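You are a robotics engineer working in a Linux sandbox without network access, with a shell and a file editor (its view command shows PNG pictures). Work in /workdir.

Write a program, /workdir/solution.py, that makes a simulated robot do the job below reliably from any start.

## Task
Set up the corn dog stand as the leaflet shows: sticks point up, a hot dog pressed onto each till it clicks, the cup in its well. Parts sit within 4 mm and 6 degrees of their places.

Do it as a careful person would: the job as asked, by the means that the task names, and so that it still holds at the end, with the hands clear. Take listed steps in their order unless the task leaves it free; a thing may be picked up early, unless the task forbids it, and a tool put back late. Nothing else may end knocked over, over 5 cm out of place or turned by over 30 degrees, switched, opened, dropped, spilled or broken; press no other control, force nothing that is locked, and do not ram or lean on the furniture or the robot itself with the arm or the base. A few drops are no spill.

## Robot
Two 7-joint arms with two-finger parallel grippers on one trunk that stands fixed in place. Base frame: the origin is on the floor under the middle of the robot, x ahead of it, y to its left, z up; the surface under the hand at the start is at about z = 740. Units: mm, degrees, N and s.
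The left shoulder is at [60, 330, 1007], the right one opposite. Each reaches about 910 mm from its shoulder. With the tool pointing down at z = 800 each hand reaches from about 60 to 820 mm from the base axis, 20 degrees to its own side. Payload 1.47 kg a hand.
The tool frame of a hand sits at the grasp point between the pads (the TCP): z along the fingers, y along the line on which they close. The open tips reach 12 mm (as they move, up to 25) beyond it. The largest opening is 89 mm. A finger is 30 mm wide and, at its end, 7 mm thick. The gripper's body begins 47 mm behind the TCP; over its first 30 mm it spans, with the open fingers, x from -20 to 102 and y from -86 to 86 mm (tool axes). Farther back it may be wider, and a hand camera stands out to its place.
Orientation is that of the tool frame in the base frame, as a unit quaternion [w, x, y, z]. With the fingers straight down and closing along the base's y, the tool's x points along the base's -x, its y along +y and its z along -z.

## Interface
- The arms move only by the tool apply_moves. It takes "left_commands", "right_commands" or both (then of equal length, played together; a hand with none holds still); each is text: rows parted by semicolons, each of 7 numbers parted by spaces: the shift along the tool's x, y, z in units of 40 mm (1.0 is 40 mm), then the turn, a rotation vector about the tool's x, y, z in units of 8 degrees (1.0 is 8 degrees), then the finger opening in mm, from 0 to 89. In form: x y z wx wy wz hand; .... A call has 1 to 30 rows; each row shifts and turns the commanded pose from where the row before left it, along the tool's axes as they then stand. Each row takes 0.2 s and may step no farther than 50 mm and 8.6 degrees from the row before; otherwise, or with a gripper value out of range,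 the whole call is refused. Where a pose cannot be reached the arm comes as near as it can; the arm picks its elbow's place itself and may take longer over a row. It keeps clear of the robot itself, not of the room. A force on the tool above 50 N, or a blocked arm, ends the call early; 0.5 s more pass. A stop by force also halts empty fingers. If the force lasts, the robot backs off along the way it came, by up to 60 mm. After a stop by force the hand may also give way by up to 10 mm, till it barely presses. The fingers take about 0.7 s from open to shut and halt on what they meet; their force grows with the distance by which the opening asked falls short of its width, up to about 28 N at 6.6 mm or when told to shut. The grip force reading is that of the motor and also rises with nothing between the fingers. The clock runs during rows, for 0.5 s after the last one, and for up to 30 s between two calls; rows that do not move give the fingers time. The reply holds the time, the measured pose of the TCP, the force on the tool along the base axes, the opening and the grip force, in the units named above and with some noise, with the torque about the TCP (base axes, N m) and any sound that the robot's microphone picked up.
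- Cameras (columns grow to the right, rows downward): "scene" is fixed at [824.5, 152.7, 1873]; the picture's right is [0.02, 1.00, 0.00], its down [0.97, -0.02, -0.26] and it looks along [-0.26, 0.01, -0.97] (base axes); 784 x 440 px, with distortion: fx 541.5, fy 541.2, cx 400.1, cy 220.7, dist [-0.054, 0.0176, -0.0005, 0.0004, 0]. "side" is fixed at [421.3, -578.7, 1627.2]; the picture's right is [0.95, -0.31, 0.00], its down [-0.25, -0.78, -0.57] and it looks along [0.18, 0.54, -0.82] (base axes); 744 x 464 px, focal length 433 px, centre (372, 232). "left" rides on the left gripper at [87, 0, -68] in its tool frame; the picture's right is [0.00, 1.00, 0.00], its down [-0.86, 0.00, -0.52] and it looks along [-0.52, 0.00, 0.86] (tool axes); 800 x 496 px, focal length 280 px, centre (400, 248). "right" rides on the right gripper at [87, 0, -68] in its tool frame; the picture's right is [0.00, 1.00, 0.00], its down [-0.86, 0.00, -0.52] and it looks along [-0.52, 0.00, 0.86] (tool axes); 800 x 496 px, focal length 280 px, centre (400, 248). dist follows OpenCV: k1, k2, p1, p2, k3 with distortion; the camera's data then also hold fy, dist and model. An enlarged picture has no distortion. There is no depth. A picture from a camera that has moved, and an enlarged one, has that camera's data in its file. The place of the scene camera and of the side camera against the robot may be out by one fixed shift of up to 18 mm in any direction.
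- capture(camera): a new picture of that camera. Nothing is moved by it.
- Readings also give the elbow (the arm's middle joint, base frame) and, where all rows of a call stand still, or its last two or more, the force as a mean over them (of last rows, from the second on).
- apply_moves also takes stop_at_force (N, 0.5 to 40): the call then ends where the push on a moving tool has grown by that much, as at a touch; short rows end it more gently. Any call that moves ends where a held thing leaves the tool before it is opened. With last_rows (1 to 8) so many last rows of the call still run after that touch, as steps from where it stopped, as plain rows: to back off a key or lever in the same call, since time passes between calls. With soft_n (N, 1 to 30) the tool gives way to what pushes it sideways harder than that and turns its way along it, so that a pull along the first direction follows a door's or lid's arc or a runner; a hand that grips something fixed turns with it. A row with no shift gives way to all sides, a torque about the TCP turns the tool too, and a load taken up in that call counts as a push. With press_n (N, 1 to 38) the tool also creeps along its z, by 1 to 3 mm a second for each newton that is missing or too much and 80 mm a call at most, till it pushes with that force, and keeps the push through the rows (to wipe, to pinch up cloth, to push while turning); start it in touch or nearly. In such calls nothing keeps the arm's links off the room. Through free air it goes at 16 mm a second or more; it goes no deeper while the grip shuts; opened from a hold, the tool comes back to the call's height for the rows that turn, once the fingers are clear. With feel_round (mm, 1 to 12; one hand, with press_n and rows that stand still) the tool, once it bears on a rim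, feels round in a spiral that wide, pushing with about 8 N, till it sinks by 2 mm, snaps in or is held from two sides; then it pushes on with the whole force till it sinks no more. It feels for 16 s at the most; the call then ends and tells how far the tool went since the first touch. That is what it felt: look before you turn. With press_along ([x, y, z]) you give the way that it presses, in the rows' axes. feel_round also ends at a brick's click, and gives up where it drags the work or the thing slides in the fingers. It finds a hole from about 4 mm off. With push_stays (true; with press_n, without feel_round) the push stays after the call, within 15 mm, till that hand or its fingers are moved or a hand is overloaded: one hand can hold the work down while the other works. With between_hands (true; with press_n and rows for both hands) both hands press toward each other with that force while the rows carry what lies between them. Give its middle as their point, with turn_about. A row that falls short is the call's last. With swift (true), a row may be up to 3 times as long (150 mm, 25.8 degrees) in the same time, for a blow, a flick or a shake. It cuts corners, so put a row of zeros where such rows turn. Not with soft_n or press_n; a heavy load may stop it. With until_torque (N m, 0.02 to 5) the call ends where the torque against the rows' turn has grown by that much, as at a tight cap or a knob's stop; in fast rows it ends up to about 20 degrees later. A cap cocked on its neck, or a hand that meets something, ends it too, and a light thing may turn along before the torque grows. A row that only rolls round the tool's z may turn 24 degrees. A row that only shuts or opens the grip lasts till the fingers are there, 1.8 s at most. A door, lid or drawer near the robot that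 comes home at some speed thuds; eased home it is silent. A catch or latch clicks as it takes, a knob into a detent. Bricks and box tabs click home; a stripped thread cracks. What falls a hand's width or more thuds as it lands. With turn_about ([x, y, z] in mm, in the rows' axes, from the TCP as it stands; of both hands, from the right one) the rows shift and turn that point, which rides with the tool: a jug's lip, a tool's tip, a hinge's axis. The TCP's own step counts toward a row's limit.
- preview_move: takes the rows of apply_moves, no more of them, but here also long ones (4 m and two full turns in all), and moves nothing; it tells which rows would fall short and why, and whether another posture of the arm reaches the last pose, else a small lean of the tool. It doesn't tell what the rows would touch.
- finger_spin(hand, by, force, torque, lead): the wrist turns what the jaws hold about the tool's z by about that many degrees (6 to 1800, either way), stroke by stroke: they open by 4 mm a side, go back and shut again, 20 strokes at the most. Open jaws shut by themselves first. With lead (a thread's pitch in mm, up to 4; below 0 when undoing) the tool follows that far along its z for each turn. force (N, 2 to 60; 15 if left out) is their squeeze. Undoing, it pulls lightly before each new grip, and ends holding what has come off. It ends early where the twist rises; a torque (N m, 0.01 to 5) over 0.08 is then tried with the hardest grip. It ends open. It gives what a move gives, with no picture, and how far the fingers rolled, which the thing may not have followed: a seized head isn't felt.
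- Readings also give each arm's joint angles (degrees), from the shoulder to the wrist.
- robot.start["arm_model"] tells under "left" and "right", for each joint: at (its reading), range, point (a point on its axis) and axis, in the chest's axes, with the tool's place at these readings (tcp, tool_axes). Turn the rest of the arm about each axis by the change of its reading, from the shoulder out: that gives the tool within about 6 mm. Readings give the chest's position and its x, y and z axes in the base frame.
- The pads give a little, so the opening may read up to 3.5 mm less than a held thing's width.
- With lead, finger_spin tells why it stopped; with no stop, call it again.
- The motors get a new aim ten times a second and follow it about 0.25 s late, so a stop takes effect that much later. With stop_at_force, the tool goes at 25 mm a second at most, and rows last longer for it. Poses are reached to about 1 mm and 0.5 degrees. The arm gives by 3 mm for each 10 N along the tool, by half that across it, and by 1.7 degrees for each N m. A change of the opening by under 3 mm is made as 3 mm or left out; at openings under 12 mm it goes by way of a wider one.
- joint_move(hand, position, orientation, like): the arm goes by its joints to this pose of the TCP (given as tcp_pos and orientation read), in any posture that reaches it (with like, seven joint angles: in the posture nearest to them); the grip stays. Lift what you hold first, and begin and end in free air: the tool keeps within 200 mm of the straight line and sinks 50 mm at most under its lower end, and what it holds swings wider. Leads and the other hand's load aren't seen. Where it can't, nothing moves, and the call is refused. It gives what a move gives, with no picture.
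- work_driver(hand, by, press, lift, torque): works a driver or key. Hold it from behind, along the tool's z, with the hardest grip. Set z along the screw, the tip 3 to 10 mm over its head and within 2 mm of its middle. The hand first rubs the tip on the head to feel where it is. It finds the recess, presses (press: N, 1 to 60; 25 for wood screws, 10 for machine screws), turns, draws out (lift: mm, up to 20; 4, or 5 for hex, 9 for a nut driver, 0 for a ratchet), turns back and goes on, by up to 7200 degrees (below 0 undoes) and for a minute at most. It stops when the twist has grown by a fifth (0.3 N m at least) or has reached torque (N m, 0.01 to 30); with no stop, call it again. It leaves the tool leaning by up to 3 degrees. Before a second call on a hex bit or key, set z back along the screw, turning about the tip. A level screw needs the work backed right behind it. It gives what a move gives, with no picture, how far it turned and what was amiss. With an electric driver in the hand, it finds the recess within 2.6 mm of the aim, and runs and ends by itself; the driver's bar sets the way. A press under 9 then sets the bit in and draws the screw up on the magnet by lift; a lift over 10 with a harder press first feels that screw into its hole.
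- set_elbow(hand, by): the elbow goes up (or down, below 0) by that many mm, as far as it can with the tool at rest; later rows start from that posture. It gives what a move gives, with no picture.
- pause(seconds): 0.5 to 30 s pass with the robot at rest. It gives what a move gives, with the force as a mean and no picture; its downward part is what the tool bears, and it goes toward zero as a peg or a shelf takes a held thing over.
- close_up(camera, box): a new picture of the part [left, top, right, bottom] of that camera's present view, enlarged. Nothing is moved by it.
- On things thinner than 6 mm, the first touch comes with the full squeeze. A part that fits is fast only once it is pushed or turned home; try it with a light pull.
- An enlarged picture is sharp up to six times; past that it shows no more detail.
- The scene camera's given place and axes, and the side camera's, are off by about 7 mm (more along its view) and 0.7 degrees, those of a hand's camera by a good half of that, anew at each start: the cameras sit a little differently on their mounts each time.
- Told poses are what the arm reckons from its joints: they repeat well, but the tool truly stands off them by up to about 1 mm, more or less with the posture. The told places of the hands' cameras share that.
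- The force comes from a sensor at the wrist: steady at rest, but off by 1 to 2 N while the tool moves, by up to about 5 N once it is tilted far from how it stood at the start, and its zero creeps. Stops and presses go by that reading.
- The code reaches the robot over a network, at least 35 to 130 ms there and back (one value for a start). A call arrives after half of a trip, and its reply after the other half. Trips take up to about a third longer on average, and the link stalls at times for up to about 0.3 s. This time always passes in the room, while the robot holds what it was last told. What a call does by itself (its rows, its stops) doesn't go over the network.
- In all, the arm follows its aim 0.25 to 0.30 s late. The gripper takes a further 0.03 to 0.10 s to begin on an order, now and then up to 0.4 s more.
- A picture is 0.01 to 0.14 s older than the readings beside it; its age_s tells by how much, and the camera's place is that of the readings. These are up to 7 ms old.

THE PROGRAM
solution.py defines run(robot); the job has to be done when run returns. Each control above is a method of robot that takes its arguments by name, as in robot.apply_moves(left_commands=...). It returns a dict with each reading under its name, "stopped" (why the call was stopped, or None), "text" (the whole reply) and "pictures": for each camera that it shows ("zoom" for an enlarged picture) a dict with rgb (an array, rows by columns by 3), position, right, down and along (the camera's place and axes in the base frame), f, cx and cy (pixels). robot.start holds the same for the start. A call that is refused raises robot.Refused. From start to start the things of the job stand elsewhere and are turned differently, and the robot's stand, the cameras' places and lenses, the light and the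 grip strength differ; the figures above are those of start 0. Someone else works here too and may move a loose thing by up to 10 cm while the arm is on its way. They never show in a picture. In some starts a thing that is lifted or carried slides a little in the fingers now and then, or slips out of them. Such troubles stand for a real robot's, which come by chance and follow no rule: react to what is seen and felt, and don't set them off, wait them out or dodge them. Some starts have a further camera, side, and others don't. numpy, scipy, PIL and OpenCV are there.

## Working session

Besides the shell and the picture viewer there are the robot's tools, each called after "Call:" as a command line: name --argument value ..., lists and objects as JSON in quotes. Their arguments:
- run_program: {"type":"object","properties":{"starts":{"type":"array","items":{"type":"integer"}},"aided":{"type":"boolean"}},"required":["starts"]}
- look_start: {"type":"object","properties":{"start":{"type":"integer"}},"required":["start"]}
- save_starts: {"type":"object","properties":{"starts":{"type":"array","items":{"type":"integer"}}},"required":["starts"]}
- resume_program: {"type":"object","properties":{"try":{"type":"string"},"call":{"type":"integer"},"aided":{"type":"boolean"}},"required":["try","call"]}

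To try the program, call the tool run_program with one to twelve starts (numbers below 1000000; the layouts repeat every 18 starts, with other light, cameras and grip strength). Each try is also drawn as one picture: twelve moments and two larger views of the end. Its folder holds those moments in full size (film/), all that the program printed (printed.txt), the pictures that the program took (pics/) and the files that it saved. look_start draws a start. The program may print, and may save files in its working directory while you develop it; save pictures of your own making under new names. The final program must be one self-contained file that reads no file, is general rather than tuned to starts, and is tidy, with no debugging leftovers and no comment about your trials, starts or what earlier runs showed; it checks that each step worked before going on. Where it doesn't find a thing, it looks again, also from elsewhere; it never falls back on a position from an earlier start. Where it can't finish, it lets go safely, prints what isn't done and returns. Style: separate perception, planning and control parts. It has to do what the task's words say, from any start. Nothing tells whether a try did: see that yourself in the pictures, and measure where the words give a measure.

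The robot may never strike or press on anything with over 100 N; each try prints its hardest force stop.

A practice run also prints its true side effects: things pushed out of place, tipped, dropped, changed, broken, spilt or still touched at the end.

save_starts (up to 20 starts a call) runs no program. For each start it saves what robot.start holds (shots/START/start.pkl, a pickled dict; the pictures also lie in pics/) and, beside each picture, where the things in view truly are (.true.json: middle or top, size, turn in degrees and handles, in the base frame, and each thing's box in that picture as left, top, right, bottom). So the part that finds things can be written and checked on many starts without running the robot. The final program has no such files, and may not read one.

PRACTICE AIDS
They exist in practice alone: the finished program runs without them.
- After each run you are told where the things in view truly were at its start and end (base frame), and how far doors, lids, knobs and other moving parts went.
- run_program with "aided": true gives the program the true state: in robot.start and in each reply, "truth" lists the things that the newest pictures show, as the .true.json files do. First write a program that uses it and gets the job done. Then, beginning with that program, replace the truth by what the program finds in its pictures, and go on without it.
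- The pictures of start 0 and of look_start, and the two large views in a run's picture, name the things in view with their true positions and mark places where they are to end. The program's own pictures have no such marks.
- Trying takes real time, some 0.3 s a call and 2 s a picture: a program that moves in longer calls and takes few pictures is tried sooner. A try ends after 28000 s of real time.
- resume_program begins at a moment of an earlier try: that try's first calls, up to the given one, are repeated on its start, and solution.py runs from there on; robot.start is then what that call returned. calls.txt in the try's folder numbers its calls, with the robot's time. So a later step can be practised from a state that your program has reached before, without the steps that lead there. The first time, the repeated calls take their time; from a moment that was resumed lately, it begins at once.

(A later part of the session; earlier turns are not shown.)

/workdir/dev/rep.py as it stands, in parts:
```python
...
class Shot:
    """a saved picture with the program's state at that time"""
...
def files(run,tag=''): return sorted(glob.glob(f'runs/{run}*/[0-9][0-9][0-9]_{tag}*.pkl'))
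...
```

```bash
cd /workdir && cat src/g_job2.py dev/log.py dev/rep.py dev/brief.sh
```

```text
class Job(Workplace):
    """Sets the parts in, one by one, and checks each step."""

    def do(self):
        self.persist(self.get_bearings)
        for _ in range(3):
            for kind, placed in ((STICK, self.scene.sticks), (HOT_DOG, self.scene.hot_dogs)):
                shoulder = self.arms.models[HAND_FOR[kind]].points[0]
                for number in sorted(HOLES, key=lambda number: -np.linalg.norm(self.scene.hole(number) - shoulder)):
                    if number not in placed:
                        self.persist(self.set_in, kind, number)
            if not self.scene.cup_is_in():
                self.persist(self.set_in, CUP, None)
            if self.persist(self.inspect_stand):
                return
        raise Unfinished("the stand doesn't pass its last check")

    def persist(self, step, *arguments):
        """Do the step; after a setback, empty the hands, look at the table again and do it anew."""
        for attempt in range(TRIES):
            try:
                if attempt:
                    self.empty_hands()
                    self.survey()
                return step(*arguments)
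            except Setback as setback:
                print(f"Setback: {setback}.")
        raise Unfinished("a step failed again and again")

    def empty_hands(self):
        for hand in list(self.loads):
            if self.has_load(hand):
                self.put_aside(hand)
            else:
                self.examined.discard(self.loads.pop(hand).kind)

    def has_load(self, hand):
        width = 2 * self.loads[hand].kind.radius
        return abs(self.arms.width(hand) - width) < 1.2 + 0.12 * width

    def held(self, hand):
        """The part in this hand, in the base frame."""
        if not self.has_load(hand):
            raise Setback(f"the {self.loads[hand].kind.name} isn't in the fingers")
        return self.loads[hand].moved(self.arms.pose(hand))

    def hold(self, hand, part):
        self.loads[hand] = part.moved(self.arms.pose(hand).inverse())

    def set_in(self, kind, number):
        """Bring a part of this kind to its place."""
        hand = self.fetch(kind, number)
        for attempt in range(3):
            stroke, view = self.bring_above(hand, number)
            found, steady = check_in_hand(view, self.held(hand), self.arms.pose(hand))
            if steady and not attempt:
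                self.hold(hand, found)
            elif self.measure_load(hand, view) > 3.0:
                stroke, view = self.bring_above(hand, number)
            if (self.press_on if kind is HOT_DOG else self.lower_in)(hand, number, stroke, view):
                return
        raise Setback(f"the {kind.name} doesn't go in")

    # ---- taking ---------------------------------------------------------------------

    def fetch(self, kind, number):
        """Take a part of this kind, by way of another place if need be; gives the hand that holds it."""
        for _ in range(3):
            self.examine("block", kind)
            hand, part, stroke, direct = self.choose(kind, self.scene.goal(kind, number))
            self.take(hand, part, stroke)
            if direct:
                return hand
            self.put_aside(hand)
        raise Setback(f"the {kind.name} can't be taken so that it can be set in")

    def choose(self, kind, goal):
        """A hand, a part, the stroke that takes it, and whether that hand can also set it in."""
        scene, hands = self.scene, (HAND_FOR[kind], other_hand(HAND_FOR[kind]))
        parts = [scene.cup] if kind is CUP else [part for part in scene.loose if part.kind is kind]
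        parts.sort(key=lambda part: (kind is not CUP and scene.in_notch(part), part.middle[0]))
        if not parts:
            self.examined.discard(kind)
            raise Setback(f"no loose {kind.name} is to be seen")
        for target in (goal, None):
            for part in parts:
                plans = []
                for hand in hands:
                    if not plans or min(plans)[0] > 3.0:
                        self.park(other_hand(hand))
                        if plan := self.planner.transfer(hand, part, target):
                            plans.append((plan[0] + 1.5 * hands.index(hand), hand, plan[1]))
                if plans:
                    _, hand, stroke = min(plans)
                    return hand, part, stroke, target is goal
        raise Unfinished(f"neither hand can take a {kind.name}")

    def take(self, hand, part, stroke):
        arms, kind = self.arms, part.kind
        self.park(other_hand(hand))
        arms.fingers(hand, 89.0 if kind is CUP else kind.opening)
        self.travel(hand, stroke.posture, stroke.poses[0])
        view = self.cameras.look(hand)
        self.examined.discard(kind)      # till the part is safely in the fingers
        found = measure_cup([view], part, 5.0) if kind is CUP else measure_lying(view, part, 5.0)
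        if not found or found.distance_to(part) > 6.0:
            raise Setback(f"the {kind.name} isn't where it was")
        hover, grasp, lifted = (part.motion_to(found) @ pose for pose in stroke.poses)
        arms.move(hand, hover)
        if not arms.move(hand, grasp, stop_at=4.0) and np.linalg.norm(arms.pose(hand).p - grasp.p) > 3.0:
            arms.move(hand, hover)
            raise Setback(f"the fingers met something on their way to the {kind.name}")
        arms.fingers(hand, 0.0)
        self.hold(hand, found)
        if not self.has_load(hand):
            self.let_go(hand, hover)
            raise Setback(f"the fingers missed the {kind.name}")
        self.examined.add(kind)
        if kind is CUP:
            self.scene.cup = None
        else:
            self.scene.loose.remove(part)
        self.hold(hand, check_in_hand(self.cameras.look(hand), found, arms.pose(hand))[0])
        arms.move(hand, lifted)
        self.held(hand)

    def let_go(self, hand, away):
        kind = self.loads.pop(hand).kind
        self.arms.fingers(hand, kind.opening)
        self.arms.move(hand, away, loaded=True)

    def put_aside(self, hand):
        """Put the held part down where it can be taken anew."""
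        load = self.loads[hand]
        stroke = self.planner.set_down(hand, load, None)
        if stroke is None:
            raise Unfinished(f"there is no place to put the {load.kind.name} down")
        self.travel(hand, stroke.posture, stroke.poses[0])
        if self.arms.move(hand, stroke.poses[1].shifted(8.0 * UP), stop_at=4.0):
            self.arms.move(hand, stroke.poses[1].shifted(-3.0 * (load.kind is CUP) * UP), 2.0, stop_at=3.0)
        part = self.held(hand)
        self.let_go(hand, stroke.poses[2])
        if part.kind is CUP:
            self.scene.cup = Part(CUP, level(part.foot) + self.scene.table_z * UP, UP)
        else:
            self.scene.loose.append(part)
        self.examined.discard(part.kind)

    # ---- carrying -------------------------------------------------------------------

    def bring_above(self, hand, number):
        """Carry the held part to above its place: the stroke that sets it in, and the view from there."""
        load = self.loads[hand]
        stroke = self.planner.set_down(hand, load, self.scene.goal(load.kind, number))
        if stroke is None:
            raise Setback(f"the {load.kind.name} can't be set in as it is held")
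        self.travel(hand, stroke.posture, stroke.poses[0])
        return stroke, self.cameras.look(hand)

    def measure_load(self, hand, own_view):
        """Let the other hand look from the side at how the part sits in this one; gives how far it has moved."""
        tool, part, helper = self.arms.pose(hand), self.held(hand), other_hand(hand)
        side_view = self.look_at(helper, part.at(50.0), 230.0,
                                 looking([oblique(way * tool.R[:, 1], 70) for way in (1, -1)]))
        self.park(helper)
        found = measure_in_hand(own_view, side_view.among(self.scene.parts()), part, tool)
        if found is None:
            raise Setback(f"the {part.kind.name} can't be made out in the fingers")
        self.hold(hand, found)
        return found.distance_to(part)

    # ---- setting in -----------------------------------------------------------------

    def lower_in(self, hand, number, stroke, view):
        """Lower the stick into its hole, or the cup into its well, feeling for the opening; True if it is in."""
        arms, load = self.arms, self.loads[hand]
        self.locate_block(view)
        kind, goal = load.kind, self.scene.goal(load.kind, number)
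        direction, depth = facing(stroke.poses[1]), ENGAGEMENT[kind]
        seated = pose_for(load, goal, direction)
        for ahead, aside in TAPS:
            trial = seated.shifted(ahead * direction + aside * np.cross(UP, direction))
            if not arms.move(hand, trial.shifted((depth + 4.0) * UP), 6.0, stop_at=4.0):
                break
            if (arms.move(hand, trial.shifted((depth - 8.0) * UP), 2.5, stop_at=5.0)
                    and arms.move(hand, trial.shifted(6.0 * UP), 5.0, stop_at=6.0)
                    and arms.move(hand, trial.shifted(-6.0 * UP), 2.5, stop_at=5.0)):
                break
            if self.held(hand).foot[2] < goal.foot[2] + 5.0:
                self.let_go(hand, arms.aim[hand].shifted(stroke.poses[2].p - stroke.poses[1].p))
                return self.confirm(hand, kind, number)
            arms.move(hand, trial.shifted((depth + 4.0) * UP), loaded=True)
        arms.move(hand, seated.shifted((depth + 20.0) * UP), loaded=True)
        return False

    def confirm(self, hand, kind, number):
        """See that the part that was let go stands in its place."""
        scene = self.scene
        view, goal = self.cameras.look(hand), scene.goal(kind, number)
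        clear = self.among_parts(view, but=[scene.sticks.get(number)])
        found = measure_cup([clear], goal, 5.0) if kind is CUP else measure_standing([clear], goal, scene.block)
        if kind is CUP:
            scene.cup = found or goal
        else:
            (scene.sticks if kind is STICK else scene.hot_dogs)[number] = found or goal
        return found or goal

    def press_on(self, hand, number, stroke, view):
        """Slip the hot dog over its stick's point and press it down till it clicks; True if it has."""
        arms, scene, load = self.arms, self.scene, self.loads[hand]
        stick = measure_standing([self.among_parts(view, but=[scene.sticks[number]])],
                                 scene.goal(STICK, number), scene.block)
        if stick is None:
            self.examined.discard("block")
            raise Setback("the stick isn't seen where it stood")
        direction, clicks = facing(stroke.poses[1]), arms.clicks
        seated = pose_for(load, scene.goal(HOT_DOG, number), direction)
        on_point = pose_for(load, Part(HOT_DOG, stick.head, UP), direction)
        clear = arms.move(hand, on_point.shifted(8.0 * UP), stop_at=3.0)
        free_force = arms.lift_force(hand)
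        slipped_over = (clear and arms.move(hand, on_point.shifted(-16.0 * UP), 4.0, stop_at=3.0)
                        and arms.move(hand, seated.shifted(12.0 * UP), 6.0, stop_at=5.0)
                        and not arms.move(hand, seated.shifted(-6.0 * UP), 4.0, stop_at=4.0))
        if not slipped_over and arms.clicks == clicks:
            arms.move(hand, on_point.shifted(20.0 * UP), loaded=True)
            return False
        for force in (20.0, 26.0, 32.0):
            if arms.clicks == clicks:
                self.held(hand)
                arms.move(hand, arms.aim[hand].shifted(-24.0 * UP), 2.0, stop_at=force, loaded=True)
        if arms.clicks == clicks:
            raise Unfinished("a hot dog doesn't click")
        return self.leave_upright(hand, number, direction, stroke.poses[2].p - stroke.poses[1].p, free_force)

    def leave_upright(self, hand, number, direction, way_out, free_force):
        """Take the load off the mounted hot dog, centre it over its hole and open the fingers gently."""
        arms, scene = self.arms, self.scene
        height = arms.pose(hand).p[2]
        self.locate_block(self.cameras.look(hand))
        upright = pose_for(self.loads[hand], scene.goal(HOT_DOG, number), direction)
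        for rise in np.arange(1.0, 8.0):
            arms.move(hand, upright.shifted((height + rise - upright.p[2]) * UP), loaded=True)
            if arms.lift_force(hand) < free_force + 0.6:
                break
        for opening in (18.0, 21.0, 24.0):
            arms.fingers(hand, opening)
        self.let_go(hand, arms.aim[hand].shifted(way_out))
        return self.confirm(hand, HOT_DOG, number)

    def straighten(self, number):
        """Take hold of a hot dog that leans, and leave it upright."""
        arms, scene = self.arms, self.scene
        part, goal = scene.hot_dogs[number], scene.goal(HOT_DOG, number)
        for hand in ("right", "left"):
            self.park(other_hand(hand))
            if stroke := self.planner.regrip(hand, part, goal):
                break
        else:
            raise Unfinished("a hot dog that leans is out of reach")
        away, seated = stroke.poses
        arms.fingers(hand, HOT_DOG.opening)
        self.travel(hand, stroke.posture, away)
        self.locate_block(self.cameras.look(hand))
        del scene.hot_dogs[number]
        part = self.confirm(hand, HOT_DOG, number)
        free_force = arms.lift_force(hand)
        if not arms.move(hand, goal.motion_to(part) @ seated, 8.0, stop_at=3.0):
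            arms.move(hand, away)
            raise Setback("the fingers met something on their way to the hot dog")
        arms.fingers(hand, 0.0)
        self.hold(hand, scene.hot_dogs.pop(number))
        self.leave_upright(hand, number, facing(seated), away.p - seated.p, free_force)

    # ---- the last check -------------------------------------------------------------

    def inspect_stand(self):
        """Look at the stand from two sides and set right what leans; True if all was in its place."""
        self.examine("block")
        scene = self.scene
        along, across = scene.block.R[:, 0], scene.block.R[:, 1]
        views = [self.look_at("right", scene.block.p + 90.0 * UP, 300.0,
                              looking([oblique(way * (across + skew * along), 55) for way in (1, -1)]))
                 for skew in (0.7, -0.7)]
        for view in views:
            self.locate_block(view)
        for number, known in list(scene.hot_dogs.items()):
            clear = [self.among_parts(view, but=[known, scene.sticks[number]]) for view in views]
            found = measure_standing(clear, scene.goal(HOT_DOG, number), scene.block)
            if found is None:
                raise Setback("a hot dog isn't seen where it stood")
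            scene.hot_dogs[number] = found
        if not measure_cup([self.among_parts(view, but=[scene.cup]) for view in views], scene.goal(CUP), 5.0):
            raise Setback("the cup isn't seen in its well")
        leaning = [number for number, found in scene.hot_dogs.items()
                   if np.linalg.norm(level(found.middle - scene.hole(number))) > 2.8]
        for number in leaning:
            self.straighten(number)
        return not leaning

    def withdraw(self):
        self.empty_hands()
        self.park(*HANDS)

    def undone(self):
        scene = self.scene
        return (f"{len(HOLES) - len(scene.sticks)} sticks and {len(HOLES) - len(scene.hot_dogs)} hot dogs are "
                f"not set in; the cup is {'in' if scene.block and scene.cup_is_in() else 'not in'} its well")


def run(robot):
    job = Job(robot)
    try:
        job.do()
        print("The stand is set up.")
    except (Unfinished, robot.Refused) as reason:
        print(f"Not finished: {reason}. {job.undone()}.")
    try:
        job.withdraw()
    except (Setback, Unfinished, robot.Refused) as reason:
        print(f"The hands couldn't be drawn clear: {reason}.")


# ---- development logging ----
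import pickle as _pk, time as _tm, sys as _sys, traceback as _tb
np.set_printoptions(precision=1,suppress=True,linewidth=200)
class _Rob:
    def __init__(s,r): s.r=r; s.start=r.start; s.Refused=r.Refused; s.n=0; s.truth=r.start.get('truth'); s.calls=0
    def who(s):
        f=_sys._getframe(2); names=[]
        while f and len(names)<2:
            n=f.f_code.co_name
            if n not in ('_rows','move','look','swing','travel','look_at','note','<genexpr>','w','persist'): names.append(n)
            f=f.f_back
        return names
    def show(s,rep,h,tag):
        s.calls+=1
        print('  %3d %6.1f %-22s'%(s.calls,rep['time'],tag),h[0],np.array(rep[h+'_tcp_pos']),'F',rep.get(h+'_mean force',rep[h+'_force']),'w',rep[h+'_width'],rep[h+'_grasp_force'],('STOP '+rep['stopped'][15:17] if 'by as much as was asked' in rep['stopped'] else rep['stopped'][:150]) if rep['stopped'] else '',rep.get('heard',''))
        return rep
    def apply_moves(s,**k): return s.show(s.r.apply_moves(**k),'left' if 'left_commands' in k else 'right','<'.join(s.who()))
    def joint_move(s,**k):
        try: return s.show(s.r.joint_move(**k),k['hand'],'J '+'<'.join(s.who()))
        except s.r.Refused as e: print('  REFUSED',e); raise
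    def capture(s,camera):
        rep=s.r.capture(camera=camera); s.calls+=1; s.n+=1; name='%03d_%s'%(s.n,s.who()[0]); pic=dict(rep['pictures'][camera]); rgb=pic.pop('rgb'); j=s.job
        s.truth=rep.get('truth'); print('  %3d %6.1f PIC'%(s.calls,rep.get('time',0)),name,camera)
        def plain(x):
            if isinstance(x,Pose): return ('Pose',x.p,x.R)
            if isinstance(x,Part): return ('Part',x.kind.name,x.foot,x.axis,x.girth)
            if isinstance(x,dict): return {(k.length if isinstance(k,Tray) else k):plain(v) for k,v in x.items()}
            if isinstance(x,list): return [plain(v) for v in x]
            return x
        _pk.dump(dict(pic=pic,camera=camera,last={k:v for k,v in {**j.arms.readings,**rep}.items() if k!='pictures'},truth=s.truth,scene=plain(vars(j.scene)),loads=plain(j.loads),mounts=plain(j.cameras.mounts),fixed=plain(j.cameras.fixed),calibrated=set(j.cameras.calibrated)),open(name+'.pkl','wb')); cv2.imwrite(name+'.png',rgb[...,::-1])
        return rep
_rob=None
def _true(p):
    if not _rob or not _rob.truth: return ''
    c=[t for t in _rob.truth if p.kind.name in t['name']]
    if not c: return 'no truth'
    t=min(c,key=lambda t:np.linalg.norm(t['centre']-p.middle)); return 'err %s tilt %s'%(p.middle-t['centre'],t['tilt'])
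def _fmt(x):
    if isinstance(x,Part): return '%s mid %s ax %s g%.2f %s'%(x.kind.name,x.middle,np.round(x.axis*57.3),x.girth,_true(x))
    if isinstance(x,Pose): return '%s %.1f'%(x.p,np.degrees(bearing(x.R[:,0])))
    if isinstance(x,Fit): return 'fit'
    if isinstance(x,tuple): return ' | '.join(map(_fmt,x))
    if isinstance(x,float): return '%.2f'%x
    return str(x)
_last={}
_fit=PartFitter.fit
def _pf(self,*a,**k):
    r=_fit(self,*a,**k); f=r[1]; S=f.seen; M=f.matched
    _last['fit']=' '.join('%d/%d'%(M[:,w].sum(),S[:,w].sum()) for w in (SIDES,FOOT,HEAD))+' v%s'%(f.values*[1,1,1,57,57,100]); return r
PartFitter.fit=_pf
def _wrap(name):
    f=globals()[name]
    def w(*a,**k):
        _last['fit']=''; t=_tm.time(); r=f(*a,**k); print('        .',name,_fmt(r),_last['fit'],'(%.1fs)'%(_tm.time()-t) if _tm.time()-t>1.5 else ''); return r
    globals()[name]=w
for _n in 'find_block find_tray find_leaflet calibrate_mount calibrate_fixed_camera measure_block measure_tray check_in_hand measure_in_hand measure_lying measure_standing measure_cup measure_stray foot_evidence'.split(): _wrap(_n)
_init=Job.__init__
def _ji(self,robot): robot.job=self; _init(self,robot)
Job.__init__=_ji
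_choose=Job.choose
def _ch(self,kind,goal):
    t=_tm.time(); r=_choose(self,kind,goal); print('== CHOOSE',kind.name,r[0],r[1].middle,'direct',r[3],'cost %.1f'%r[2].cost,'lean %.0f'%np.degrees(np.arcsin(-r[2].load.axis[2])),'foot',r[2].load.foot,'(%.1fs)'%(_tm.time()-t)); return r
Job.choose=_ch
_run=run
def run(robot):
    global _rob
    _rob=_Rob(robot)
    try: _run(_rob)
    except Exception: print('CRASH'); print(_tb.format_exc())
import pickle,glob,json,sys,time,os
os.chdir('/workdir')
for f in sorted(glob.glob('src/*.py'))+['dev/truth.py','dev/all.py']: exec(compile(open(f).read(),f,'exec'))
np.set_printoptions(precision=1,suppress=True,linewidth=190)
KINDS={k.name:k for k in (STICK,HOT_DOG,CUP)}
def unplain(x):
    if isinstance(x,tuple) and x and isinstance(x[0],str) and x[0]=='Pose': return Pose(x[1],x[2])
    if isinstance(x,tuple) and x and isinstance(x[0],str) and x[0]=='Part': return Part(KINDS[x[1]],*x[2:])
    if isinstance(x,dict): return {({260.0:STICK_REST,270.0:RIBBED_BOARD}.get(k,k) if isinstance(k,float) else k):unplain(v) for k,v in x.items()}
    if isinstance(x,list): return [unplain(v) for v in x]
    return x
_models={}
class Shot:
    """a saved picture with the program's state at that time"""
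    def __init__(s,run,n,mounts=None):
        s.f=n if isinstance(n,str) else glob.glob(f'runs/{run}*/%03d_*.pkl'%n)[0]; s.f=s.f[:-4]
        d=s.d=pickle.load(open(s.f+'.pkl','rb')); d['pic']['rgb']=cv2.imread(s.f+'.png')[...,::-1].copy()
        s.camera=d['camera']; s.truth=d['truth']; sc=unplain(d['scene']); s.scene=Scene(**{k:v for k,v in sc.items() if k in Scene.__dataclass_fields__}); s.loads=unplain(d['loads'])
        class R:
            start=d['last']
            def capture(_,camera): return {'pictures':{camera:d['pic']}}
        a=s.arms=Arms.__new__(Arms); a.robot=R(); a.readings=dict(d['last'])
        key=repr(d['last']['chest position'])
        if key not in _models:
            chest=Pose(np.array(d['last']["chest position"], float), np.array(d['last']["chest axes"], float).T)
            _models[key]={h:ArmModel(d['last']['arm_model'][h],chest) for h in HANDS}
        a.models=_models[key]
        c=s.cameras=Cameras.__new__(Cameras); c.robot=R(); c.arms=a; c.fixed=unplain(d['fixed']); c.mounts=mounts or unplain(d['mounts']); c.calibrated=set(HANDS) if mounts else d['calibrated']
        s.view=c.look(s.camera); s.tool=a.pose(s.camera) if s.camera in HANDS else None
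        s.lay=int(s.f.split('start')[1].split('/')[0])%18
    def true(s,name): return [t for t in s.truth or [] if name in t['name']]
    def held(s,h=None):
        h=h or next(iter(s.loads)); return s.loads[h].moved(s.arms.pose(h))
def files(run,tag=''): return sorted(glob.glob(f'runs/{run}*/[0-9][0-9][0-9]_{tag}*.pkl'))
def tscene(lay): return scene_from_truth(ALL[lay],LEAF[lay])
def draw(view,outs,name=None,scale=2,fit=None,crop=None):
    im=view.rgb*(0.55+0.45*view.open[...,None]); im=cv2.resize(im.astype(np.uint8),None,fx=scale,fy=scale,interpolation=cv2.INTER_CUBIC)
    for o in outs:
        p,n,s=in_picture(view,o)
        for i,(a,b) in enumerate(zip(p,s)):
            if abs(a).max()<5000: cv2.circle(im,tuple(int(round(((x+.5)*scale-.5)*16)) for x in a),16,(0,255,0) if b and (fit is None or fit[i]) else (255,0,255) if b else (0,0,255),-1,cv2.LINE_AA,4)
    if crop is not None: im=im[max(crop[1],0)*scale:crop[3]*scale,max(crop[0],0)*scale:crop[2]*scale]
    if name: cv2.imwrite(name,im[...,::-1])
    return im
def around(view,pts,m=25):
    p=view.project(pts); return [int(p[:,0].min()-m),int(p[:,1].min()-m),int(p[:,0].max()+m),int(p[:,1].max()+m)]
def sheet(ims,name='/tmp/m.png',W=1800):
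    rows=[];row=[];w=0
    for im in ims:
        if w+im.shape[1]>W and row: rows.append(row);row=[];w=0
        row.append(im[:,:W]); w+=im.shape[1]+4
    rows.append(row); H=sum(max(i.shape[0] for i in r)+4 for r in rows); out=np.zeros((H,W,3),np.uint8); y=0
    for r in rows:
        x=0
        for im in r: out[y:y+im.shape[0],x:x+im.shape[1]]=im; x+=im.shape[1]+4
        y+=max(i.shape[0] for i in r)+4
    cv2.imwrite(name,out[...,::-1])
#!/bin/sh
# the notable lines of a run
grep -n "Setback\|CRASH\|REFUSED\|None\|False\|measure_in_hand\|measure_stray\|Not fin\|set up\|thud\|put_aside<\|Error" runs/$1*/printed.txt | cut -c1-190 | sed 's/runs\///; s/\/printed.txt//; s/  */ /g'
```

```bash
cd /workdir && ls runs; ls runs/013_start2 | grep -v "^[0-9][0-9][0-9]_" ; cat > /tmp/a.py <<'E'
exec(open('/workdir/dev/rep.py').read())
for run in ('013_start1','013_start2'):
    F=files(run); 
    for f in F[-3:]:
        s=Shot(run,f); print(f)
    s=Shot(run,F[-1])
    for t in s.truth: print({k:v for k,v in t.items() if k!='box'})
E
OMP_NUM_THREADS=1 python /tmp/a.py
```

```text
002_start0
003_start0
004_start0
005_start0
006_start0
007_start0
008_start1
008_start2
008_start3
008_start4
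008_start5
008_start6
009_start2
010_start2
011_start1
012_start1
013_start1
013_start2
calls.txt
film
film.png
pics
printed.txt
solution.pyTraceback (most recent call last):
  File "/tmp/a.py", line 5, in <module>
    s=Shot(run,f); print(f)
  File "<string>", line 29, in __init__
  File "src/e_control.py", line 97, in look
    picture = self.arms.note(self.robot.capture(camera=camera))["pictures"][camera]
              ~~~~~~~~~~~~~~^^^^^^^^^^^^^^^^^^^^^^^^^^^^^^^^^^^
  File "src/e_control.py", line 26, in note
    self.clicks += any(sound in str(reply.get("heard")) for sound in ("snap", "click"))
    ^^^^^^^^^^^
AttributeError: 'Arms' object has no attribute 'clicks'
```

```bash
cd /workdir && grep -n "CHOOSE hot" runs/013_start2/printed.txt; awk 'NR>=330 && NR<=440' runs/013_start2/printed.txt | cut -c1-180
```

```text
396:== CHOOSE hot dog right [ 368.7 -350.3  761.7] direct True cost 0.8 lean 40 foot [47.5  0.  59.7] (10.9s)
474:== CHOOSE hot dog right [ 367.2 -348.6  760.3] direct True cost 0.5 lean 40 foot [47.5  0.  61.7] (0.8s)
586:== CHOOSE hot dog right [ 368.8 -346.9  760.2] direct True cost 0.7 lean 40 foot [47.5 -0.  61.7] (1.5s)
624:== CHOOSE hot dog right [ 411.6 -350.6  760.2] direct True cost 0.7 lean 32 foot [61.1  0.  58.4] (1.5s)
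660:== CHOOSE hot dog right [ 454.7 -351.8  760.2] direct True cost 0.5 lean 32 foot [61.1  0.  58.4] (1.2s)
698:== CHOOSE hot dog right [ 497.6 -353.2  760.2] direct True cost 0.5 lean 32 foot [61.1  0.  58.4] (0.9s)
733:== CHOOSE hot dog right [ 540.  -355.4  760.7] direct True cost 0.4 lean 40 foot [47.5  0.  59.7] (0.6s)
767:== CHOOSE hot dog right [ 583.7 -355.9  760.9] direct True cost 0.2 lean 40 foot [55.2  0.  66.1] (0.9s)
822:== CHOOSE hot dog right [ 536.5 -353.7  760.2] direct True cost 0.9 lean 40 foot [55.2 -0.  68.1] (1.9s)
  205  321.0 take<fetch             l [594.5 221.4 835.8] F [0.1, 0.0, -0.1] w 5.6 24.4  
  206  323.2 J bring_above<set_in   l [476.9 245.6 956.8] F [0.2, -0.1, -0.1] w 5.6 24.1  
  207  325.1 J bring_above<set_in   l [442.4  32.7 858.2] F [-0.1, 0.1, -0.1] w 5.6 23.6  
  208  326.9 J bring_above<set_in   l [413.9 -72.  952.6] F [-0.4, -0.2, 0.1] w 5.6 24.2  
  209  328.3 J bring_above<set_in   l [413.5 -71.8 892.2] F [-0.6, 0.0, 0.0] w 5.6 24.3  
  210    0.0 PIC 060_bring_above left
        . check_in_hand stick mid [422.8 -85.5 870.2] ax [-0.  0. 57.] g0.98 err [0.8 0.5 0.2] tilt 0 | False 25/50 11/11 0/0 v[-0.1  1.1 -1.   0.2  0.   0.9] 
  211  331.1 J measure_load<set_in  r [ 375.3 -222.3  882.8] F [-0.1, -0.3, 0.2] w 88.8 0.1  
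  212    0.0 PIC 061_measure_load right
  213  333.9 J park<measure_load    r [ 340.9 -620.9 1071.8] F [0.5, -0.9, -0.3] w 88.8 0.1  
        . measure_in_hand stick mid [423.2 -86.8 862.1] ax [ 0. -1. 57.] g1.00 err [ 1.2 -0.8 -7.9] tilt 0 78/106 7/22 14/22 v[ 1.6  0.7 -9.1  0.4  0.9  3. ] 
  214  335.9 J bring_above<set_in   l [412.5 -70.3 901.5] F [0.0, 0.0, -0.1] w 5.6 24.2  
  215    0.0 PIC 062_bring_above left
        . measure_block [531.4 -84.4 776. ] 1.1 | 0.79  
  216  337.4 lower_in<set_in        l [413.3 -71.1 884.6] F [-0.3, 0.0, 0.1] w 5.6 24.3  
  217  339.0 lower_in<set_in        l [411.6 -70.9 873.2] F [-0.3, -0.1, 0.0] w 5.6 23.6  
  218  340.5 lower_in<set_in        l [412.9 -71.9 856.7] F [-0.3, 0.1, 0.2] w 5.6 24.4  
  219  342.1 lower_in<set_in        l [413.  -71.8 844.8] F [-0.7, -2.0, 1.0] w 5.6 23.6  
  220  343.8 lower_in<set_in        l [413.1 -71.1 901. ] F [-0.1, -0.1, 0.1] w 5.6 24.0  
  221  344.8 J bring_above<set_in   l [412.9 -71.  901. ] F [-0.2, 0.0, 0.0] w 5.6 24.2  
  222    0.0 PIC 063_bring_above left
        . check_in_hand stick mid [423.4 -85.7 869. ] ax [-0. -0. 57.] g1.03 err [  1.4   0.3 -10. ] tilt 1 | False 28/58 4/11 7/11 v[-0.1  0.6 -2.   0.2  0.   2.7] 
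  223  347.6 J measure_load<set_in  r [ 376.1 -221.7  882.5] F [0.0, -0.5, 0.1] w 88.8 0.0  
  224    0.0 PIC 064_measure_load right
  225  350.2 J park<measure_load    r [ 341.2 -621.7 1072.2] F [-0.1, -0.4, -0.3] w 88.8 0.2  
        . measure_in_hand stick mid [422.6 -85.5 879. ] ax [-1.  0. 57.] g1.01 err [ 1.6  0.5 -0. ] tilt 1 81/102 22/22 11/11 v[-1.   0.2  8.   0.  -0.5  1.3] 
  226  352.2 J bring_above<set_in   l [413.  -72.6 894.3] F [-0.3, 0.0, 0.1] w 5.6 23.8  
  227    0.0 PIC 065_bring_above left
        . measure_block [531.9 -83.3 776. ] 0.9 | 0.84  
  228  353.7 lower_in<set_in        l [413.1 -69.8 876.4] F [-0.3, 0.2, 0.2] w 5.6 24.6  
  229  355.4 lower_in<set_in        l [413.7 -70.8 865.3] F [0.0, 0.2, 0.0] w 5.6 23.7  
  230  356.9 lower_in<set_in        l [412.9 -70.6 850. ] F [1.0, 0.3, 0.5] w 5.6 23.9  
  231  358.8 lower_in<set_in        l [413.8 -71.1 843.2] F [0.4, 0.2, 1.1] w 5.6 24.8 STOP 6  
  232  360.0 fingers<let_go         l [413.4 -70.6 843.3] F [-0.09, -0.17, 0.09] w 20.0 0.1  
  233  361.6 let_go<lower_in        l [386.2 -26.6 861.6] F [-0.2, 0.1, 0.1] w 20.0 0.1  
  234    0.0 PIC 066_confirm left
        . measure_standing stick mid [422.2 -85.2 821. ] ax [-0.  0. 57.] g1.00 err [1.2 1.8 0. ] tilt 0 58/60 0/0 11/11 v[ 0.  -0.8  0.  -0.1 -0.2  0.3] 
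== CHOOSE stick left [636.1 244.7 760.9] direct True cost 0.6 lean 40 foot [65.1  0.  74.7] (0.3s)
  235  364.7 J take<fetch           l [406.9  63.1 890.1] F [0.0, -0.2, -0.3] w 20.0 0.0  
  236  367.2 J take<fetch           l [636.9 222.3 836.4] F [0.0, 0.1, -0.2] w 20.0 0.1  
  237    0.0 PIC 067_take left
        . measure_lying stick mid [639.4 244.8 760.9] ax [  0. -57.   0.] g0.95 err [ 1.4 -0.2 -0.1] tilt 90 73/74 11/11 11/11 v[-0.  -3.3  0.  -0.3  0.   1.2] 
  238  368.4 take<fetch             l [639.1 221.7 836.4] F [0.1, 0.0, -0.3] w 20.0 0.0  
  239  371.4 take<fetch             l [639.3 221.5 776. ] F [-0.2, 0.0, -0.1] w 20.0 0.0  
  240  372.8 fingers<take           l [639.3 221.4 776. ] F [-0.2, 0.01, -0.15] w 5.6 24.1  
  241    0.0 PIC 068_take left
        . check_in_hand stick mid [641.2 244.9 760.9] ax [  1. -57.   0.] g0.97 err [ 2.2 -0.1 -0.1] tilt 90 | True 51/56 11/11 0/0 v[-0.   1.9 -0.1 -0.3  0.   1.8] 
  242  374.9 take<fetch             l [638.9 222.2 835.5] F [0.0, -0.3, -0.5] w 5.6 23.7  
  243  377.0 J bring_above<set_in   l [584.2  93.5 898. ] F [0.0, -0.1, -0.5] w 5.6 24.1  
  244  378.4 J bring_above<set_in   l [ 506.5  -17.1 1003.8] F [0.1, -0.3, -0.4] w 5.6 23.9  
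  245  380.6 J bring_above<set_in   l [347.1 -15.6 946.8] F [-0.4, -0.2, 0.0] w 5.6 24.1  
  246  382.4 J bring_above<set_in   l [369.6 -72.8 894.8] F [-0.1, -0.1, 0.1] w 5.6 23.5  
  247    0.0 PIC 069_bring_above left
        . check_in_hand stick mid [377.3 -86.1 871.6] ax [ 0.  0. 57.] g0.93 err [ 2.3  0.9 -0.4] tilt 0 | True 53/56 11/11 0/0 v[ 0.   0.2  0.2 -0.2 -0.  -3.3] 
        . measure_block [532.  -83.7 776. ] 0.9 | 0.80  
  248  383.9 lower_in<set_in        l [369.6 -72.7 877.8] F [-0.3, -0.1, 0.0] w 5.6 24.3  
  249  385.5 lower_in<set_in        l [369.4 -73.2 865.9] F [-0.1, -0.8, -0.2] w 5.6 24.2  
  250  386.9 lower_in<set_in        l [369.1 -72.8 850.9] F [-0.2, -0.5, -0.3] w 5.6 24.0  
  251  388.7 lower_in<set_in        l [369.5 -73.4 844.2] F [-0.4, -0.3, 0.5] w 5.6 23.6 STOP 6  
  252  390.0 fingers<let_go         l [368.8 -72.9 844.3] F [-0.16, -0.12, 0.06] w 20.0 0.0  
  253  391.9 let_go<lower_in        l [351.  -23.8 862.9] F [-0.3, 0.0, -0.2] w 20.0 0.0  
  254    0.0 PIC 070_confirm left
        . measure_standing stick mid [376.  -87.2 821. ] ax [-1. -1. 57.] g0.99 err [ 1.   1.8 -0. ] tilt 2 57/59 0/0 11/11 v[ 0.  -0.2 -0.   1.   0.5 -0.8] 
  255  394.4 J park<choose          l [486.7 149.  816.4] F [-0.1, 0.0, -0.1] w 20.0 0.0  
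  256  396.0 J park<choose          l [528.1 340.  896.2] F [0.1, -0.1, -0.4] w 20.0 0.1  
  257  398.7 J park<choose          l [ 341.4  620.3 1071.7] F [0.1, 0.0, -0.3] w 20.0 0.0  
== CHOOSE hot dog right [ 368.7 -350.3  761.7] direct True cost 0.8 lean 40 foot [47.5  0.  59.7] (10.9s)
  258  402.1 fingers<take           r [ 341.4 -620.9 1071.9] F [0.13, -0.39, -0.31] w 29.5 0.1  
  259  404.5 J take<fetch           r [ 558.1 -705.6 1014.3] F [-0.7, 0.3, -0.7] w 29.5 0.0  
  260  406.7 J take<fetch           r [ 367.9 -362.3  837.1] F [0.1, -0.8, 0.0] w 29.5 0.1  
  261    0.0 PIC 071_take right
        . measure_lying hot dog mid [ 367.6 -351.9  761.6] ax [ -2. -57.   0.] g0.99 err [-0.4 -1.9  1.6] tilt 90 56/74 11/11 4/11 v[-0.   1.   1.6  0.   0.   0.3] 
  262  407.8 take<fetch             r [ 367.6 -364.1  837.4] F [0.3, -1.0, -0.1] w 29.5 0.0  
  263  410.8 take<fetch             r [ 367.5 -363.3  775.7] F [0.5, -0.7, -0.2] w 29.5 0.0  
  264  412.1 fingers<take           r [ 367.5 -363.4  776.2] F [0.19, -0.73, 0.13] w 20.4 25.2  
  265    0.0 PIC 072_take right
        . check_in_hand hot dog mid [ 367.7 -351.1  761.6] ax [ -2. -57.   0.] g0.93 err [-0.3 -1.1  1.6] tilt 90 | True 46/56 9/11 1/4 v[ 0.1  0.1 -0.8 -0.1 -0.  -6. ] 
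  266  414.1 take<fetch             r [ 366.6 -363.5  836.8] F [0.0, -0.8, -0.4] w 20.4 24.8  
  267  416.3 J bring_above<set_in   r [ 513.5 -268.7  942.9] F [0.4, 0.3, -0.4] w 20.4 25.3  
  268  418.5 J bring_above<set_in   r [599.8 -95.1 991.1] F [0.1, -0.5, -0.3] w 20.4 25.0  
  269    0.0 PIC 073_bring_above right
        . check_in_hand hot dog mid [607.3 -82.5 978.9] ax [ 0.  0. 57.] g0.92 err [ 0.3 -1.5  0.9] tilt 0 | True 53/61 11/11 1/5 v[ 0.  -0.2  0.2  0.1  0.  -0.8] 
        . measure_standing None 34/36 0/0 6/11 v[0.  0.1 0.  0.  0.6 0.9] 
Setback: the stick isn't seen where it stood.
  REFUSED it found no way there; nothing moved
  270  421.5 J put_aside<empty_hands r [ 636.9  -71.7 1072.9] F [-0.2, -0.4, -0.6] w 20.4 24.4  
  REFUSED it found no way there; nothing moved
  271  423.0 J put_aside<empty_hands r [ 641.7  -85.5 1077.5] F [-0.6, -0.2, -2.2] w 20.4 24.7  
  272  424.5 J put_aside<empty_hands r [ 631.2 -114.2 1052.7] F [-0.2, -0.2, -0.9] w 20.4 24.8  
  273  426.5 J put_aside<empty_hands r [ 552.9 -211.9  945.9] F [-0.7, -0.2, -0.6] w 20.4 25.1  
  274  427.9 J put_aside<empty_hands r [ 476.2 -274.5  887.1] F [-0.7, -0.2, -0.2] w 20.4 24.6  
  275  429.3 J put_aside<empty_hands r [ 374.5 -337.7  841.1] F [-0.4, -0.7, -0.4] w 20.4 24.8  
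  276  432.0 put_aside<empty_hands  r [ 374.3 -335.8  788.7] F [-0.3, -0.7, -1.0] w 20.4 24.9  
  277  433.4 put_aside<empty_hands  r [ 373.9 -336.5  784.8] F [-0.5, 0.0, -1.1] w 20.4 24.9 STOP 4  
  278  434.7 fingers<let_go         r [ 373.6 -336.3  784.6] F [-0.44, -0.6, -0.5] w 29.5 0.0  
  279  436.3 let_go<put_aside       r [ 374.3 -336.4  841.2] F [-0.3, -0.7, -0.2] w 29.5 0.1  
  280  438.8 J park<overviews       r [ 340.9 -621.3 1072.3] F [-0.1, -0.9, 0.2] w 29.5 0.1  
  281    0.0 PIC 074_overviews scene
        . find_leaflet [742.   8. 740.] 6.0  
        . find_block [529.8 -84.2 776. ] 1.0  
        . find_tray [532. 244. 740.] 0.0  
        . find_tray [ 474. -352.  740.] 0.0  
  282  443.1 J examine_block<examine r [ 514.5  -17.2 1011.1] F [-0.2, -0.5, -0.4] w 29.5 0.0  
  283  445.4 fingers<examine_block  r [ 513.9  -15.7 1011.2] F [-0.25, -0.65, -0.37] w 88.3 0.0  
  284    0.0 PIC 075_examine_block right
        . find_block [531.1 -84.7 776. ] 0.6  
        . measure_block [531.1 -84.7 776. ] 0.6 | 1.00  
  285  447.5 J rods_on_tray<examine_rods r [ 502.2 -265.7  869.9] F [-0.6, -0.7, -0.6] w 88.3 0.1  
  286    0.0 PIC 076_rods_on_tray right
        . find_tray [ 480. -350.  740.] 177.0  
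        . measure_tray [ 476.3 -352.8  739.9] -1.8  
```

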